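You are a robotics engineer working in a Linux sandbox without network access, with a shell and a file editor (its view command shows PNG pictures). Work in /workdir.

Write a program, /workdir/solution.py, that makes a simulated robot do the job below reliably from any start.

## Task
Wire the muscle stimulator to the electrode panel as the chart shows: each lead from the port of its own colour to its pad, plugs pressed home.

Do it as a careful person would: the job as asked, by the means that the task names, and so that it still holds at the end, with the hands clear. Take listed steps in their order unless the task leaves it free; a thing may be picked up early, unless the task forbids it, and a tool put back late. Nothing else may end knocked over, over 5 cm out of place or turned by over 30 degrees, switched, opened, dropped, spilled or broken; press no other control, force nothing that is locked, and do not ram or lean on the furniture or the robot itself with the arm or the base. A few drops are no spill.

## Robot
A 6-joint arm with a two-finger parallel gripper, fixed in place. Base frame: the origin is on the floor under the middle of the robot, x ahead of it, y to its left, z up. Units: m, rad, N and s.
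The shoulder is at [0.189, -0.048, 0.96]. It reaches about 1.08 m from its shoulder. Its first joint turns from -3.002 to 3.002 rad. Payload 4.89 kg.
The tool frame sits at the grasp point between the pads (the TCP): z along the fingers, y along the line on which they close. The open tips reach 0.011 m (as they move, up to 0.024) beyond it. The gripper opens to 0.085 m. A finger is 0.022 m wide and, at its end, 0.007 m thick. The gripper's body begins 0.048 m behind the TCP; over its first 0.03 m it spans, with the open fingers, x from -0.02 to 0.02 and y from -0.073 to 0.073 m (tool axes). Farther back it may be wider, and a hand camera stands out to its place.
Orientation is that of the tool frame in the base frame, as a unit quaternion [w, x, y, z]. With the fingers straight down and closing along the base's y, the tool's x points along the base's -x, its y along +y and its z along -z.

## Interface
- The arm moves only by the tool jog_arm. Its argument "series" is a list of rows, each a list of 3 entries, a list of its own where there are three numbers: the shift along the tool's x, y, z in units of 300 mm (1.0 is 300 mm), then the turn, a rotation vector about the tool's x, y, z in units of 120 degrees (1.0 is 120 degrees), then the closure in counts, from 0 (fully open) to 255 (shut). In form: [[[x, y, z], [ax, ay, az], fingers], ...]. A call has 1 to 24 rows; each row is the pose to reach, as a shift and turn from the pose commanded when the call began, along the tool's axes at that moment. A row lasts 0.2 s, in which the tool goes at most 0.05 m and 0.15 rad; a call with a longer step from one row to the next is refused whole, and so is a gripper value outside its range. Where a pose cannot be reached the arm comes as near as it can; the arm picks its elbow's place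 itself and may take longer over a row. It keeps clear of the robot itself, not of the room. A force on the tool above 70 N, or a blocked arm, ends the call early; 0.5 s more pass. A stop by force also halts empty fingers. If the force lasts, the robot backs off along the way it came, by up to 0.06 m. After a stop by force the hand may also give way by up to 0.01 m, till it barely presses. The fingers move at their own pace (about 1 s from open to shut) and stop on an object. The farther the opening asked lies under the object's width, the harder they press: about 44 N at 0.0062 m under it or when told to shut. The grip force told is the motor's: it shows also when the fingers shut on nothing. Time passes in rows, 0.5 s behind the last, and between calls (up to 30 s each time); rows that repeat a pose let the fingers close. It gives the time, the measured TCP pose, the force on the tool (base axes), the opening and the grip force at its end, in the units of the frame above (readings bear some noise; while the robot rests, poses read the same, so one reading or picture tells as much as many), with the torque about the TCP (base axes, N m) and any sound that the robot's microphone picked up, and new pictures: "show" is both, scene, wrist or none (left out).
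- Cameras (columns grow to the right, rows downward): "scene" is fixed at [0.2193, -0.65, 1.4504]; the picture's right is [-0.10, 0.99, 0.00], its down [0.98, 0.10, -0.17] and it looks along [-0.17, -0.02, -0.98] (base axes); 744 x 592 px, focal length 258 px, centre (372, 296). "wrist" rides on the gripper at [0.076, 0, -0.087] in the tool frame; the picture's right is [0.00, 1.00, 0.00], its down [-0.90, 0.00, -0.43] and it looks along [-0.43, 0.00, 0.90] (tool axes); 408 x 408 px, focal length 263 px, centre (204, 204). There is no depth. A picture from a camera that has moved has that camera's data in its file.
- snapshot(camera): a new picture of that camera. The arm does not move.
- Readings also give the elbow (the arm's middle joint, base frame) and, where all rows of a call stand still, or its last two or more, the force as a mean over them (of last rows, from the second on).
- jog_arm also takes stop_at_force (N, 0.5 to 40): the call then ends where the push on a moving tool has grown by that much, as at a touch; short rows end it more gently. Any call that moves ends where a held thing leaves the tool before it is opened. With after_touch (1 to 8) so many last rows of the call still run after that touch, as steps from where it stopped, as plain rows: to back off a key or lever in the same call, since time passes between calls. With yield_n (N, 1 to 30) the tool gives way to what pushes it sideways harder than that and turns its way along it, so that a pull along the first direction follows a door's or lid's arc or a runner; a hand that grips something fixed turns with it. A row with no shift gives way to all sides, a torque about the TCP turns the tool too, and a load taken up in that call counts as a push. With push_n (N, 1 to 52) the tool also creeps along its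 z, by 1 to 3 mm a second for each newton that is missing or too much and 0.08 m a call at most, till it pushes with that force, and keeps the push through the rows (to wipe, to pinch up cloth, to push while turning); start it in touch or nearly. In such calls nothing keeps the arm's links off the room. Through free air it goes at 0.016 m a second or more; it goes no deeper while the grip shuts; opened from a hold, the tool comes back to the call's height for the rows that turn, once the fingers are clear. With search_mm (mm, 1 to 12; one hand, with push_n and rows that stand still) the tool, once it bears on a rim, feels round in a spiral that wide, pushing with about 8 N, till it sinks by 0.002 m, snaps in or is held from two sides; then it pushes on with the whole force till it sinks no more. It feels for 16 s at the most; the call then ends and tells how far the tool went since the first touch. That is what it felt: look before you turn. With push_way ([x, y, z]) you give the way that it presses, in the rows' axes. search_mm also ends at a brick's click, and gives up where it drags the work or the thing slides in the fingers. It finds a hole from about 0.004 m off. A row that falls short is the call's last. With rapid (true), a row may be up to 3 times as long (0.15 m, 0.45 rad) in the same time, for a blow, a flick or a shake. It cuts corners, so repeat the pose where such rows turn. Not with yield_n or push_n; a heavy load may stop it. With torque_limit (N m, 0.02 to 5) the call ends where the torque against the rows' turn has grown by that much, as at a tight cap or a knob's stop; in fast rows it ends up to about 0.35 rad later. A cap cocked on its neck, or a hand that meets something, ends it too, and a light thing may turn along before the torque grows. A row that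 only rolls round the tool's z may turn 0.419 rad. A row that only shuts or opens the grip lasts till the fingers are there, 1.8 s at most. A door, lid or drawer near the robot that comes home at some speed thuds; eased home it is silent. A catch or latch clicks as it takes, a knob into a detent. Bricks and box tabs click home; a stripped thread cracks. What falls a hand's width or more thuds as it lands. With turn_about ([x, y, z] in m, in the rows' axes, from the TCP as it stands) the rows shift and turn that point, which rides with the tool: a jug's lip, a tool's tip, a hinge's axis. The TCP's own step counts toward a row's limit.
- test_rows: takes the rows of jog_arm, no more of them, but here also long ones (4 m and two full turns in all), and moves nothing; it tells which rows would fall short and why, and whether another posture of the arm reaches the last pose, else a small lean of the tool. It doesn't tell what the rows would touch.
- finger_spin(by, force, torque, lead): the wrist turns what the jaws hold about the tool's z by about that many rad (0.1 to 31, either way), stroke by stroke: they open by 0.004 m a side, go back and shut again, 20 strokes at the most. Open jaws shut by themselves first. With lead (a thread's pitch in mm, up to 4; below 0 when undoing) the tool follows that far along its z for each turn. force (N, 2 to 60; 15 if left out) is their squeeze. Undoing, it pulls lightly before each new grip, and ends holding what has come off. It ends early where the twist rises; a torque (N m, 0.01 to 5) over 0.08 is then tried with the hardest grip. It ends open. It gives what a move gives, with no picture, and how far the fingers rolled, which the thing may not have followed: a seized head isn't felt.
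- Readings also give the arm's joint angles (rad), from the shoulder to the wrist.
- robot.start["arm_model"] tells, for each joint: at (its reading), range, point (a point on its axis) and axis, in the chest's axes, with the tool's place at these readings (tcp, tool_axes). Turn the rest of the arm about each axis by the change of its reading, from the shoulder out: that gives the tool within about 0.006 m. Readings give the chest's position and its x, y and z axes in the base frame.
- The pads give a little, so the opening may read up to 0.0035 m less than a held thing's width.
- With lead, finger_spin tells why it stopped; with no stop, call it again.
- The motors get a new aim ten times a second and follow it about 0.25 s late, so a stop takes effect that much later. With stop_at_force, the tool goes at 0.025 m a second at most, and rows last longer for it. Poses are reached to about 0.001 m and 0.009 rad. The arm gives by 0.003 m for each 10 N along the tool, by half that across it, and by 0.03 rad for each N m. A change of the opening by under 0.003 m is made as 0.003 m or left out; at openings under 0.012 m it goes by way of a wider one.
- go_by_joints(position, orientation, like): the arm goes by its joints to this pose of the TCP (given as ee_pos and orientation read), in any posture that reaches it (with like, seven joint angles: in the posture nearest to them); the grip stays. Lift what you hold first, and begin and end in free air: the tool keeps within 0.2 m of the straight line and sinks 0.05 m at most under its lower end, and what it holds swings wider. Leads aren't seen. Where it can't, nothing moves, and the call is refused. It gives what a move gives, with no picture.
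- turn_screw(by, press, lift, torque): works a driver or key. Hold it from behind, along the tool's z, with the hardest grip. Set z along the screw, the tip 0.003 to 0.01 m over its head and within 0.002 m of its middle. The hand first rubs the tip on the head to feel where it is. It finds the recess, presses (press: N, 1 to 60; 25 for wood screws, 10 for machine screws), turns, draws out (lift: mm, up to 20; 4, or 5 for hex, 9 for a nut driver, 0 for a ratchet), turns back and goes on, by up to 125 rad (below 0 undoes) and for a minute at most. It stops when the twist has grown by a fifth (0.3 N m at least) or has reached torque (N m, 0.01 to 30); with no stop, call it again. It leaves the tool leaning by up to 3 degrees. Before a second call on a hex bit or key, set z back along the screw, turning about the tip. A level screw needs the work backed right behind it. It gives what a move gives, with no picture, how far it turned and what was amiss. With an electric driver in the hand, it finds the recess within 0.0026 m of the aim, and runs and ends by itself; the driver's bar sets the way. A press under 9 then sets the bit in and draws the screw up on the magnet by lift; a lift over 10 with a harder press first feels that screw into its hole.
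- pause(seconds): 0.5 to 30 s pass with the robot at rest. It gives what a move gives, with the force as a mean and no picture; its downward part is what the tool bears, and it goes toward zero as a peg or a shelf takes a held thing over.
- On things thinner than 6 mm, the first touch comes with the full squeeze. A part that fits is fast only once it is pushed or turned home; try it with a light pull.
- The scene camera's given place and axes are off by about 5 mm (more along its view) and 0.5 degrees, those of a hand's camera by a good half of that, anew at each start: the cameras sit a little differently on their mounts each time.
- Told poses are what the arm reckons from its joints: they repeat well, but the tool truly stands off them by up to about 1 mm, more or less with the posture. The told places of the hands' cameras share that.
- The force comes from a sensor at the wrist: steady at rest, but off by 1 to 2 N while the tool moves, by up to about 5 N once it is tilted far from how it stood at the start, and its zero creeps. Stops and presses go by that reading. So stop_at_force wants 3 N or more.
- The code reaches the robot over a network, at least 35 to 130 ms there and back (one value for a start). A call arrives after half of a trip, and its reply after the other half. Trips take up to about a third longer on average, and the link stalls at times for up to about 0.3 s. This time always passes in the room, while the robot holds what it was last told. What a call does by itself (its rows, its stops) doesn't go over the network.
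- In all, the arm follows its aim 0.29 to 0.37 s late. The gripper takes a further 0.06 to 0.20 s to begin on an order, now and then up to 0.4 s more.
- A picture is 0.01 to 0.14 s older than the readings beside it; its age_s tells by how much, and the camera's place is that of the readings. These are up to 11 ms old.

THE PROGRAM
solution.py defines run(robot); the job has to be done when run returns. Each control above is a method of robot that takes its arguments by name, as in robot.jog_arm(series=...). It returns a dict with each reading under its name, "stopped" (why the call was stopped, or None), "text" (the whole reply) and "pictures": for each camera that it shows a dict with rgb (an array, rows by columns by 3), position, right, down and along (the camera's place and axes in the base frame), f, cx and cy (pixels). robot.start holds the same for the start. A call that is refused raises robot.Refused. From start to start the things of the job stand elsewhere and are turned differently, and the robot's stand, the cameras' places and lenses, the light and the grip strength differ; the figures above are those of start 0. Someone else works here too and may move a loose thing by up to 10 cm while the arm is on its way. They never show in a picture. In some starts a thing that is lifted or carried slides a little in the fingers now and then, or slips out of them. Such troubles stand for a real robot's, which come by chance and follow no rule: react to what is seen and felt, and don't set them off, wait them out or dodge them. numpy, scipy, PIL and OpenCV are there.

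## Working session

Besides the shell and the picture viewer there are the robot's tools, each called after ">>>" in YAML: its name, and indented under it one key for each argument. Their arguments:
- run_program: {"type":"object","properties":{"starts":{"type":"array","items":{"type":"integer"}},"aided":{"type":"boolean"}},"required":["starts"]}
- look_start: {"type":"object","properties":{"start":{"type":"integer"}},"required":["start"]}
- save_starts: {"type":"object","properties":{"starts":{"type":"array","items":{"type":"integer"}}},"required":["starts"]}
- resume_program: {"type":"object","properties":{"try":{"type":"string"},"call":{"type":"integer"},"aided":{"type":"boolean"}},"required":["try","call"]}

Start 0 reads:
clock: 0.0
ee_pos: [-0.0804, -0.7717, 0.9936]
orientation: [0.0, -0.001, 1.0, 0.0]
force: [0.0, 0.0, 0.0]
moment: [0.0, 0.0, 0.0]
finger_gap: 0.0853
grip_force: 0.1
joint angles: [-1.923, 0.73, 0.0, 0.948, 1.676, 1.571, -1.925]
elbow: [-0.0311, -0.2679, 1.277]
chest position: [-0.0001, 0.0, 0.9601]
chest axes: [[1.0, 0.0004, 0.0], [-0.0004, 1.0, 0.0], [0.0, 0.0, 1.0]]
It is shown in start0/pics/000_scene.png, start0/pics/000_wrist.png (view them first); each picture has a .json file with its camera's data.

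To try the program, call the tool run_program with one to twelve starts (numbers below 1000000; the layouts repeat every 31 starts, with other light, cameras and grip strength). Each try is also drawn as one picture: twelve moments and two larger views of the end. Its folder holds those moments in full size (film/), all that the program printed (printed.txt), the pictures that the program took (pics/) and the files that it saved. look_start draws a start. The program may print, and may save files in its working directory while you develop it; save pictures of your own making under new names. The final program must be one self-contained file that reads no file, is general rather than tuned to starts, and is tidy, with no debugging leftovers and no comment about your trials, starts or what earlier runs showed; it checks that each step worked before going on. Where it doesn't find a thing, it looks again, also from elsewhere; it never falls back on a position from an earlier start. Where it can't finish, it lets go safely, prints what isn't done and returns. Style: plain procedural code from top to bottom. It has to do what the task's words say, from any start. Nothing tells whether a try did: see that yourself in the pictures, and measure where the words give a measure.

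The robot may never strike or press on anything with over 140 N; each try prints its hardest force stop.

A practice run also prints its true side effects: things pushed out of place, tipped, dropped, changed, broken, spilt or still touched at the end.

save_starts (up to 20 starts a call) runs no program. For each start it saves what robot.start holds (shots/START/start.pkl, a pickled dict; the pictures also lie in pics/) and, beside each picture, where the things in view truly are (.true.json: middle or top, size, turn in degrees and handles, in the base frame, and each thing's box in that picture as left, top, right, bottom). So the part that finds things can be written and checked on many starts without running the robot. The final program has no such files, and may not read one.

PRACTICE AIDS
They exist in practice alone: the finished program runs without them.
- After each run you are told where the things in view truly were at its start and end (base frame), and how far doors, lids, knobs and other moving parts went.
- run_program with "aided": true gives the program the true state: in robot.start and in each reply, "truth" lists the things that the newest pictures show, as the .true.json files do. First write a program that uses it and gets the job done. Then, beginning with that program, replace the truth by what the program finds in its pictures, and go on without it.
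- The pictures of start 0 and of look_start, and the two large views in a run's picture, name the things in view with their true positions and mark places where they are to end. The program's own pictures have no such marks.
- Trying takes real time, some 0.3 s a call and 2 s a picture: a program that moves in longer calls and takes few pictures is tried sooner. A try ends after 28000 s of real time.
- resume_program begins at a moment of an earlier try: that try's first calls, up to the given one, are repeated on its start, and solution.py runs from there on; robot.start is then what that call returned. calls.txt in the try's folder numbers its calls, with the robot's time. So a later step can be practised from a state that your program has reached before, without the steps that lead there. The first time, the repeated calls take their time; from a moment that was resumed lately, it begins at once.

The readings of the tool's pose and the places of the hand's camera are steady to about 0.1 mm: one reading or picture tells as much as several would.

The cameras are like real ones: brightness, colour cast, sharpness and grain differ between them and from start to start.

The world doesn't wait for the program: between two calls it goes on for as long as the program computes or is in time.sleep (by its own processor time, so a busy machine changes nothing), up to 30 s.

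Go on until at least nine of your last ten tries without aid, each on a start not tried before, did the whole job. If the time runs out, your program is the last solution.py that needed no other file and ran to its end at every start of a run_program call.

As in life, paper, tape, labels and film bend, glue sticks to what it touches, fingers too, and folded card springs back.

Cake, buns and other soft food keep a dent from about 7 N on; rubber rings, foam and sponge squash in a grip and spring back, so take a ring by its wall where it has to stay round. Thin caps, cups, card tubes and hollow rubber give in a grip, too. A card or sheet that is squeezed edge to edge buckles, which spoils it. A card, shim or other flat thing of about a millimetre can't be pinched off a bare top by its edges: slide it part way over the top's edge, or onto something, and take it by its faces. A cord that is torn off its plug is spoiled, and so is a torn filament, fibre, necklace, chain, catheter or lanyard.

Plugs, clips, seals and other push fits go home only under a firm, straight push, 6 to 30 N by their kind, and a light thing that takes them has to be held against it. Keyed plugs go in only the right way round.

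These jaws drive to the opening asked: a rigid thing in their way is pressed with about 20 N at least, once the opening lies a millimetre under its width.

```bash
cd /workdir; ls -laR . | head -50; cat start0/pics/*.json; nproc; free -g; python3 -c "import cv2, scipy, numpy; print(cv2.__version__, scipy.__version__, numpy.__version__)"; pip list 2>/dev/null
```

```text
.:
total 16
drwxr-xr-x  4 agent agent 4096 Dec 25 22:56 .
drwxr-xr-x 22 root  root  4096 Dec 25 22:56 ..
drwxr-xr-x  2 agent agent 4096 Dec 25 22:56 pics
drwxr-xr-x  3 agent agent 4096 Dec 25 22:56 start0

./pics:
total 8
drwxr-xr-x 2 agent agent 4096 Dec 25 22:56 .
drwxr-xr-x 4 agent agent 4096 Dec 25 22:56 ..

./start0:
total 12
drwxr-xr-x 3 agent agent 4096 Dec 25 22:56 .
drwxr-xr-x 4 agent agent 4096 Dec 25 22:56 ..
drwxr-xr-x 2 agent agent 4096 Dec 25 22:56 pics

./start0/pics:
total 824
drwxr-xr-x 2 agent agent   4096 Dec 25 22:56 .
drwxr-xr-x 3 agent agent   4096 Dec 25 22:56 ..
-rw-r--r-- 1 agent agent    195 Jan  1  1970 000_scene.json
-rw-r--r-- 1 agent agent 571615 Jan  1  1970 000_scene.png
-rw-r--r-- 1 agent agent    195 Jan  1  1970 000_wrist.json
-rw-r--r-- 1 agent agent 251984 Jan  1  1970 000_wrist.png
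{"position": [0.2193, -0.65, 1.4504], "right": [-0.1004, 0.995, 0.0], "down": [0.9801, 0.0989, -0.1723], "along": [-0.1714, -0.0173, -0.985], "f": 258.4, "cx": 372.0, "cy": 296.0, "age_s": 0.049}{"position": [-0.1562, -0.7717, 1.0799], "right": [-0.0019, 1.0, 0.0002], "down": [0.9026, 0.0016, 0.4305], "along": [0.4305, 0.001, -0.9026], "f": 263.1, "cx": 204.0, "cy": 204.0, "age_s": 0.04}2
               total        used        free      shared  buff/cache   available
Mem:               3           0           3           0           0           3
Swap:              0           0           0
4.12.0 1.16.1 2.3.5
```

View /workdir/start0/pics/000_scene.png

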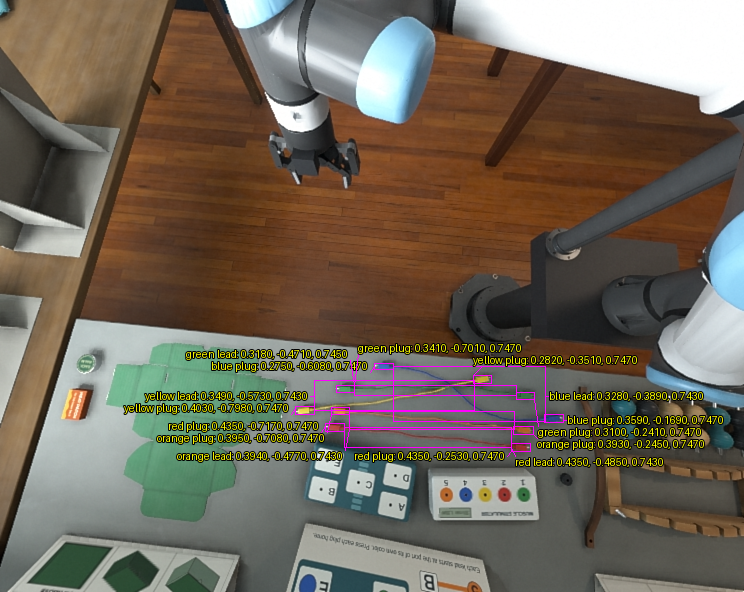

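View /workdir/start0/pics/000_wrist.png

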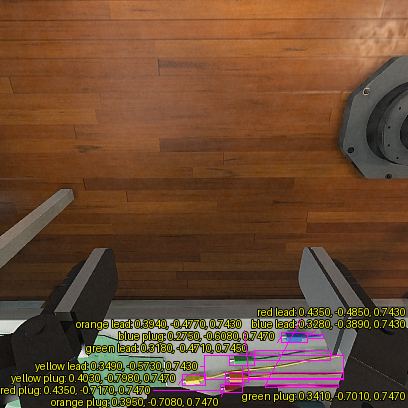

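>>> save_starts:
  starts: [0,1,2,3,4,5,6,7,8,9,10,11]

```text
shots/0: start.pkl, pics/000_scene.true.json, pics/000_wrist.true.json
shots/1: start.pkl, pics/000_scene.true.json, pics/000_wrist.true.json
shots/2: start.pkl, pics/000_scene.true.json, pics/000_wrist.true.json
shots/3: start.pkl, pics/000_scene.true.json, pics/000_wrist.true.json
shots/4: start.pkl, pics/000_scene.true.json, pics/000_wrist.true.json
shots/5: start.pkl, pics/000_scene.true.json, pics/000_wrist.true.json
shots/6: start.pkl, pics/000_scene.true.json, pics/000_wrist.true.json
shots/7: start.pkl, pics/000_scene.true.json, pics/000_wrist.true.json
shots/8: start.pkl, pics/000_scene.true.json, pics/000_wrist.true.json
shots/9: start.pkl, pics/000_scene.true.json, pics/000_wrist.true.json
shots/10: start.pkl, pics/000_scene.true.json, pics/000_wrist.true.json
shots/11: start.pkl, pics/000_scene.true.json, pics/000_wrist.true.json
```

```bash
cd /workdir; ls shots/0 shots/0/pics; cat shots/0/pics/000_scene.true.json; echo; python3 -c "
import pickle
d=pickle.load(open('shots/0/start.pkl','rb'))
for k,v in d.items():
    if k=='pictures':
        for c,p in v.items(): print(c,{a:(b if a!='rgb' else b.shape) for a,b in p.items()})
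    else: print(k,v)
"
```

```text
shots/0:
pics
start.pkl

shots/0/pics:
000_scene.json
000_scene.png
000_scene.true.json
000_wrist.json
000_wrist.png
000_wrist.true.json
{"time_s": 0.0, "things": [{"name": "blue lead", "centre": [0.328, -0.389, 0.743], "corners": [[0.275, -0.587, 0.747], [0.275, -0.587, 0.747], [0.363, -0.191, 0.747], [0.363, -0.191, 0.747]], "top_z": 0.747, "box": [393, 366, 545, 421]}, {"name": "blue plug", "centre": [0.359, -0.169, 0.747], "size": [0.014, 0.014, 0.048], "yaw": -127.0, "tilt": 90, "foot_top_z": [0.74, 0.754], "box": [544, 414, 563, 422]}, {"name": "blue plug", "centre": [0.275, -0.608, 0.747], "size": [0.014, 0.014, 0.048], "yaw": -154.0, "tilt": 90, "foot_top_z": [0.74, 0.754], "box": [374, 363, 393, 369]}, {"name": "yellow lead", "centre": [0.349, -0.573, 0.743], "corners": [[0.288, -0.372, 0.747], [0.399, -0.776, 0.747], [0.399, -0.776, 0.747], [0.288, -0.372, 0.747]], "top_z": 0.747, "box": [314, 380, 474, 410]}, {"name": "yellow plug", "centre": [0.282, -0.351, 0.747], "size": [0.014, 0.014, 0.048], "yaw": -90.0, "tilt": 90, "foot_top_z": [0.74, 0.754], "box": [473, 375, 491, 383]}, {"name": "yellow plug", "centre": [0.403, -0.798, 0.747], "size": [0.014, 0.014, 0.048], "yaw": -19.0, "tilt": 90, "foot_top_z": [0.74, 0.754], "box": [295, 406, 314, 414]}, {"name": "green lead", "centre": [0.318, -0.471, 0.745], "corners": [[0.31, -0.263, 0.747], [0.34, -0.68, 0.747], [0.34, -0.68, 0.747], [0.31, -0.263, 0.747]], "top_z": 0.749, "box": [354, 385, 516, 395]}, {"name": "green plug", "centre": [0.31, -0.241, 0.747], "size": [0.014, 0.014, 0.048], "yaw": -51.0, "tilt": 90, "foot_top_z": [0.74, 0.754], "box": [516, 392, 534, 399]}, {"name": "green plug", "centre": [0.341, -0.701, 0.747], "size": [0.014, 0.014, 0.048], "yaw": -57.0, "tilt":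 90, "foot_top_z": [0.74, 0.754], "box": [336, 385, 354, 392]}, {"name": "orange lead", "centre": [0.394, -0.477, 0.743], "corners": [[0.393, -0.267, 0.747], [0.395, -0.687, 0.747], [0.395, -0.687, 0.747], [0.393, -0.267, 0.747]], "top_z": 0.747, "box": [349, 411, 514, 429]}, {"name": "orange plug", "centre": [0.393, -0.245, 0.747], "size": [0.014, 0.014, 0.048], "yaw": -108.0, "tilt": 90, "foot_top_z": [0.74, 0.754], "box": [513, 426, 533, 434]}, {"name": "orange plug", "centre": [0.395, -0.708, 0.747], "size": [0.014, 0.014, 0.048], "yaw": -93.0, "tilt": 90, "foot_top_z": [0.74, 0.754], "box": [331, 407, 349, 414]}, {"name": "red lead", "centre": [0.435, -0.485, 0.743], "corners": [[0.435, -0.275, 0.747], [0.435, -0.695, 0.747], [0.435, -0.695, 0.747], [0.435, -0.275, 0.747]], "top_z": 0.747, "box": [344, 427, 511, 447]}, {"name": "red plug", "centre": [0.435, -0.253, 0.747], "size": [0.014, 0.014, 0.048], "yaw": -98.0, "tilt": 90, "foot_top_z": [0.74, 0.754], "box": [511, 443, 530, 451]}, {"name": "red plug", "centre": [0.435, -0.717, 0.747], "size": [0.014, 0.014, 0.048], "yaw": -106.0, "tilt": 90, "foot_top_z": [0.74, 0.754], "box": [325, 423, 344, 431]}]}
stopped None
text clock: 0.0
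ee_pos: [-0.0804, -0.7717, 0.9936]
orientation: [0.0, -0.001, 1.0, 0.0]
force: [0.0, 0.0, 0.0]
moment: [0.0, 0.0, 0.0]
finger_gap: 0.0853
grip_force: 0.1
joint angles: [-1.923, 0.73, 0.0, 0.948, 1.676, 1.571, -1.925]
elbow: [-0.0311, -0.2679, 1.277]
chest position: [-0.0001, 0.0, 0.9601]
chest axes: [[1.0, 0.0004, 0.0], [-0.0004, 1.0, 0.0], [0.0, 0.0, 1.0]]
clock 0.0
ee_pos [-0.0804, -0.7717, 0.9936]
orientation [0.0, -0.001, 1.0, 0.0]
force [0.0, 0.0, 0.0]
moment [0.0, 0.0, 0.0]
finger_gap 0.0853
grip_force 0.1
joint angles [-1.923, 0.73, 0.0, 0.948, 1.676, 1.571, -1.925]
elbow [-0.0311, -0.2679, 1.277]
chest position [-0.0001, 0.0, 0.9601]
chest axes [[1.0, 0.0004, 0.0], [-0.0004, 1.0, 0.0], [0.0, 0.0, 1.0]]
scene {'position': array([ 0.2193, -0.65  ,  1.4504]), 'right': array([-0.1004,  0.995 ,  0.    ]), 'down': array([ 0.9801,  0.0989, -0.1723]), 'along': array([-0.1714, -0.0173, -0.985 ]), 'f': 258.4, 'cx': 372.0, 'cy': 296.0, 'age_s': 0.049, 'rgb': (592, 744, 3)}
wrist {'position': array([-0.1562, -0.7717,  1.0799]), 'right': array([-1.9e-03,  1.0e+00,  2.0e-04]), 'down': array([0.9026, 0.0016, 0.4305]), 'along': array([ 0.4305,  0.001 , -0.9026]), 'f': 263.1, 'cx': 204.0, 'cy': 204.0, 'age_s': 0.04, 'rgb': (408, 408, 3)}
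arm_model {'at': [-1.923, 0.72902, 0.0, 0.94736, 1.67587, 1.57097, -1.92457], 'range': [[-2.96706, 2.96706], [-1.65806, 1.95477], [0.0, 0.0], [0.03491, 2.86234], [-1.15192, 4.76475], [-2.96706, 2.96706], [-3.05433, 3.05433]], 'point': [[0.06, 0.0, 0.0], [0.1895, -0.0476, 0.0], [0.1895, -0.0476, 0.0], [-0.0311, -0.2681, 0.317], [-0.1655, -0.634, 0.2757], [-0.0463, -0.6778, 0.2757], [-0.0808, -0.7717, 0.1756]], 'axis': [[0.0, 0.0, 1.0], [0.9386, -0.3449, 0.0], [0.0, 0.0, 0.0], [0.9386, -0.3449, 0.0], [-0.9386, 0.3449, 0.0], [0.3449, 0.9386, 0.0005], [0.0, 0.0005, -1.0]], 'slides': [False, False, False, False, False, False, False], 'tcp': [-0.0808, -0.7716, 0.0336], 'tool_axes': [[-1.0, -0.0015, 0.0], [-0.0015, 1.0, 0.0005], [0.0, 0.0005, -1.0]]}
```

>>> save_starts:
  starts: [12,13,14,15,16,17,18,19,20,21,22,23,24,25,26,27,28,29,30]

```text
shots/12: start.pkl, pics/000_scene.true.json, pics/000_wrist.true.json
shots/13: start.pkl, pics/000_scene.true.json, pics/000_wrist.true.json
shots/14: start.pkl, pics/000_scene.true.json, pics/000_wrist.true.json
shots/15: start.pkl, pics/000_scene.true.json, pics/000_wrist.true.json
shots/16: start.pkl, pics/000_scene.true.json, pics/000_wrist.true.json
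shots/17: start.pkl, pics/000_scene.true.json, pics/000_wrist.true.json
shots/18: start.pkl, pics/000_scene.true.json, pics/000_wrist.true.json
shots/19: start.pkl, pics/000_scene.true.json, pics/000_wrist.true.json
shots/20: start.pkl, pics/000_scene.true.json, pics/000_wrist.true.json
shots/21: start.pkl, pics/000_scene.true.json, pics/000_wrist.true.json
shots/22: start.pkl, pics/000_scene.true.json, pics/000_wrist.true.json
shots/23: start.pkl, pics/000_scene.true.json, pics/000_wrist.true.json
shots/24: start.pkl, pics/000_scene.true.json, pics/000_wrist.true.json
shots/25: start.pkl, pics/000_scene.true.json, pics/000_wrist.true.json
shots/26: start.pkl, pics/000_scene.true.json, pics/000_wrist.true.json
shots/27: start.pkl, pics/000_scene.true.json, pics/000_wrist.true.json
shots/28: start.pkl, pics/000_scene.true.json, pics/000_wrist.true.json
shots/29: start.pkl, pics/000_scene.true.json, pics/000_wrist.true.json
shots/30: start.pkl, pics/000_scene.true.json, pics/000_wrist.true.json
```

```bash
cd /workdir; mkdir -p v; python3 -c "
from PIL import Image
for g in range(0,31,6):
    im=Image.new('RGB',(744*3,592*2))
    for i in range(6):
        if g+i>30: break
        a=Image.open(f'shots/{g+i}/pics/000_scene.png'); im.paste(a,((i%3)*744,(i//3)*592))
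    im.save(f'v/m{g}.png')
import pickle,json,numpy as np
for s in range(31):
    d=pickle.load(open(f'shots/{s}/start.pkl','rb'))
    p=d['pictures']['scene'];w=d['pictures']['wrist']
    t=json.load(open(f'shots/{s}/pics/000_scene.true.json'))['things']
    P=np.array([x['centre'] for x in t if 'plug' in x['name']])
    print(s,d['ee_pos'],d['orientation'],p['position'],p['along'],p['f'],p['rgb'].shape,w['f'],w['rgb'].shape,len(P),P.min(0),P.max(0),d['chest position'])
"
```

```text
0 [-0.0804, -0.7717, 0.9936] [0.0, -0.001, 1.0, 0.0] [ 0.2193 -0.65    1.4504] [-0.1714 -0.0173 -0.985 ] 258.4 (592, 744, 3) 263.1 (408, 408, 3) 10 [ 0.275 -0.798  0.747] [ 0.435 -0.169  0.747] [-0.0001, 0.0, 0.9601]
1 [0.4919, -0.2627, 1.0741] [0.0, 0.0, 1.0, 0.0] [ 0.2222 -0.6486  1.2916] [ 0.618   0.3937 -0.6806] 326.1 (592, 744, 3) 263.1 (408, 408, 3) 10 [ 0.291 -0.432  0.747] [ 0.917 -0.273  0.747] [-0.0, 0.0, 0.96]
2 [0.3656, -0.2701, 1.0786] [0.0, -0.001, 1.0, 0.0] [ 0.222  -0.5     1.4511] [ 0.5779 -0.0021 -0.8161] 305.2 (592, 744, 3) 263.1 (408, 408, 3) 10 [ 0.262 -0.794  0.747] [ 0.446 -0.21   0.747] [0.0001, -0.0001, 0.9598]
3 [0.2778, -0.4369, 1.1002] [0.0, 0.0, 1.0, 0.0] [ 0.0528 -0.6495  1.2919] [ 0.7832  0.1436 -0.6049] 338.1 (592, 744, 3) 263.1 (408, 408, 3) 10 [ 0.337 -0.425  0.747] [ 0.94  -0.293  0.747] [-0.0, 0.0, 0.96]
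4 [0.5065, -0.2342, 1.0493] [0.0, -0.001, 1.0, -0.001] [0.2221 0.4973 1.293 ] [ 0.589  -0.758  -0.2801] 351.5 (592, 744, 3) 263.1 (408, 408, 3) 10 [ 0.317 -0.525  0.747] [ 0.853 -0.37   0.747] [0.0, 0.0001, 0.96]
5 [0.5569, 0.0608, 1.0991] [0.0, 0.0, 1.0, -0.001] [ 0.2223 -0.4989  1.2916] [ 0.6582  0.3177 -0.6825] 298.7 (592, 744, 3) 263.1 (408, 408, 3) 10 [ 0.304 -0.466  0.747] [ 0.909 -0.324  0.747] [-0.0001, -0.0002, 0.9599]
6 [0.1442, -0.6042, 1.0019] [0.001, 0.003, 1.0, -0.003] [0.4014 0.4967 1.2935] [ 0.3735 -0.9197 -0.1212] 287.7 (592, 744, 3) 263.1 (408, 408, 3) 10 [ 0.267 -0.528  0.747] [ 0.893 -0.393  0.747] [0.0, -0.0, 0.9601]
7 [0.3646, -0.243, 1.0897] [0.0, 0.0, 1.0, 0.0] [0.2219 0.6472 1.2933] [ 0.5554 -0.8134 -0.173 ] 366.8 (592, 744, 3) 263.1 (408, 408, 3) 10 [ 0.353 -0.48   0.747] [ 0.908 -0.316  0.747] [-0.0001, -0.0001, 0.9601]
8 [0.4099, -0.1667, 1.0536] [0.0, 0.0, 1.0, -0.001] [0.2219 0.4984 1.4515] [ 0.543  -0.4541 -0.7063] 301.5 (592, 744, 3) 263.1 (408, 408, 3) 10 [ 0.344 -0.464  0.747] [ 0.911 -0.273  0.747] [0.0001, 0.0001, 0.9599]
9 [0.5317, -0.3013, 1.062] [0.0, 0.0, 1.0, 0.0] [0.3994 0.6469 1.2924] [-0.1885 -0.8811 -0.4337] 355.1 (592, 744, 3) 263.1 (408, 408, 3) 10 [ 0.199 -0.475  0.747] [ 0.822 -0.347  0.747] [-0.0001, -0.0, 0.96]
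10 [0.3675, -0.4175, 1.0645] [0.0, -0.001, 1.0, -0.001] [ 0.0524 -0.6497  1.2915] [ 0.6877  0.0895 -0.7204] 292.0 (592, 744, 3) 263.1 (408, 408, 3) 10 [ 0.313 -0.488  0.747] [ 0.914 -0.284  0.747] [0.0002, -0.0, 0.96]
11 [0.433, -0.133, 1.0472] [-0.001, -0.003, 1.0, -0.002] [ 0.2222 -0.6487  1.2916] [ 0.6332  0.3752 -0.677 ] 287.9 (592, 744, 3) 263.1 (408, 408, 3) 10 [ 0.245 -0.453  0.747] [ 0.815 -0.262  0.747] [0.0002, 0.0001, 0.9601]
12 [0.3878, -0.2827, 1.0723] [0.0, 0.0, 1.0, 0.0] [0.4016 0.4977 1.4518] [ 0.4393 -0.6558 -0.614 ] 336.4 (592, 744, 3) 263.1 (408, 408, 3) 10 [ 0.204 -0.497  0.747] [ 0.8   -0.318  0.748] [0.0, -0.0001, 0.9599]
13 [0.399, -0.5054, 1.0929] [0.0, 0.0, 1.0, 0.0] [0.3995 0.4965 1.4535] [-0.1166 -0.9817 -0.1504] 283.5 (592, 744, 3) 263.1 (408, 408, 3) 10 [ 0.252 -0.435  0.747] [ 0.862 -0.262  0.747] [-0.0, 0.0, 0.9599]
14 [0.3489, -0.3298, 1.0028] [0.0, -0.001, 1.0, -0.001] [0.3999 0.6469 1.2922] [-0.0171 -0.8607 -0.5089] 348.2 (592, 744, 3) 263.1 (408, 408, 3) 10 [ 0.299 -0.525  0.747] [ 0.89  -0.364  0.747] [0.0001, -0.0001, 0.9599]
15 [0.1229, -0.4703, 1.0839] [0.0, 0.0, 1.0, 0.0] [ 0.2209 -0.5004  1.4506] [ 0.2488 -0.0946 -0.9639] 276.8 (592, 744, 3) 263.1 (408, 408, 3) 10 [ 0.218 -0.485  0.747] [ 0.843 -0.322  0.747] [-0.0, 0.0001, 0.9598]
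16 [0.5755, -0.2599, 1.0408] [0.0, -0.001, 1.0, -0.001] [ 0.0527 -0.5001  1.2917] [ 0.7729 -0.0364 -0.6335] 334.6 (592, 744, 3) 263.1 (408, 408, 3) 10 [ 0.312 -0.805  0.747] [ 0.451 -0.193  0.747] [0.0, -0.0001, 0.96]
17 [0.5604, -0.013, 1.0895] [0.0, 0.0, 1.0, 0.0] [0.2224 0.4981 1.2921] [ 0.6624 -0.5191 -0.5401] 292.2 (592, 744, 3) 263.1 (408, 408, 3) 10 [ 0.289 -0.457  0.747] [ 0.855 -0.331  0.747] [0.0001, -0.0001, 0.9599]
18 [0.5379, 0.0914, 1.0344] [0.0, 0.0, 1.0, 0.0] [0.0528 0.4982 1.2926] [ 0.7785 -0.488  -0.3947] 302.5 (592, 744, 3) 263.1 (408, 408, 3) 7 [ 0.31  -0.447  0.747] [ 0.851 -0.294  0.747] [0.0002, -0.0001, 0.96]
19 [0.5992, -0.0823, 1.0651] [0.0, 0.0, 1.0, 0.0] [ 0.2221 -0.6488  1.2914] [ 0.6002  0.3287 -0.7292] 279.0 (592, 744, 3) 263.1 (408, 408, 3) 10 [ 0.217 -0.421  0.747] [ 0.827 -0.261  0.747] [-0.0001, 0.0001, 0.9597]
20 [0.3286, -0.4545, 1.0803] [0.0, 0.0, 1.0, 0.0] [0.4005 0.6465 1.294 ] [ 0.1517 -0.9882  0.0208] 295.2 (592, 744, 3) 263.1 (408, 408, 3) 10 [ 0.3   -0.439  0.747] [ 0.875 -0.262  0.747] [0.0, -0.0, 0.96]
21 [0.4065, -0.1787, 1.0707] [0.0, 0.0, 1.0, -0.001] [0.4015 0.6478 1.2917] [ 0.4246 -0.6316 -0.6487] 286.1 (592, 744, 3) 263.1 (408, 408, 3) 5 [ 0.28  -0.344  0.747] [ 0.457 -0.22   0.747] [0.0001, -0.0001, 0.9601]
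22 [0.5519, 0.0914, 1.0406] [0.0, -0.001, 1.0, 0.0] [ 0.4014 -0.4982  1.2912] [ 0.3815  0.4863 -0.7861] 267.0 (592, 744, 3) 263.1 (408, 408, 3) 10 [ 0.295 -0.43   0.747] [ 0.912 -0.267  0.747] [-0.0001, 0.0, 0.96]
23 [0.5512, -0.0653, 1.0011] [0.001, 0.0, 1.0, -0.001] [0.2223 0.6473 1.2935] [ 0.6277 -0.7652 -0.1429] 315.8 (592, 744, 3) 263.1 (408, 408, 3) 10 [ 0.303 -0.436  0.747] [ 0.891 -0.262  0.747] [-0.0001, 0.0, 0.96]
24 [0.5516, -0.1905, 1.0772] [-0.001, 0.0, 1.0, 0.0] [0.2197 0.4965 1.4534] [-0.0908 -0.9818 -0.1665] 289.7 (592, 744, 3) 263.1 (408, 408, 3) 10 [ 0.339 -0.432  0.747] [ 0.949 -0.267  0.747] [0.0, -0.0001, 0.9599]
25 [0.3133, -0.3813, 1.0247] [0.0, 0.0, 1.0, 0.001] [0.3994 0.4966 1.2934] [-0.1623 -0.9694 -0.1841] 342.1 (592, 744, 3) 263.1 (408, 408, 3) 10 [ 0.188 -0.437  0.747] [ 0.822 -0.274  0.747] [0.0001, 0.0001, 0.9599]
26 [0.4468, -0.0137, 0.9958] [0.001, -0.001, 1.0, -0.001] [ 0.0518 -0.6478  1.4518] [ 0.4928  0.6179 -0.6127] 372.2 (592, 744, 3) 263.1 (408, 408, 3) 10 [ 0.306 -0.412  0.747] [ 0.931 -0.264  0.748] [0.0001, -0.0, 0.96]
27 [0.6006, -0.181, 1.0325] [0.0, 0.0, 1.0, 0.0] [ 0.4013 -0.6489  1.4509] [ 0.3641  0.2964 -0.8829] 361.7 (592, 744, 3) 263.1 (408, 408, 3) 10 [ 0.291 -0.503  0.747] [ 0.875 -0.315  0.747] [0.0001, -0.0001, 0.9598]
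28 [0.4713, -0.3657, 1.091] [0.0, 0.0, 1.0, -0.001] [ 0.4011 -0.6478  1.2915] [ 0.3132  0.6292 -0.7113] 336.6 (592, 744, 3) 263.1 (408, 408, 3) 10 [ 0.299 -0.449  0.747] [ 0.911 -0.297  0.747] [0.0001, 0.0001, 0.9601]
29 [0.3267, -0.5517, 1.0041] [0.0, -0.001, 1.0, -0.001] [0.3998 0.4972 1.2919] [-0.0413 -0.8103 -0.5845] 376.1 (592, 744, 3) 263.1 (408, 408, 3) 10 [ 0.333 -0.507  0.747] [ 0.923 -0.319  0.747] [-0.0001, -0.0, 0.9602]
30 [0.2079, -0.5598, 1.0465] [0.0, 0.0, 1.0, 0.0] [0.401  0.6466 1.2937] [ 0.285  -0.9538 -0.0949] 384.8 (592, 744, 3) 263.1 (408, 408, 3) 10 [ 0.403 -0.44   0.747] [ 0.957 -0.301  0.747] [-0.0001, 0.0001, 0.96]
```

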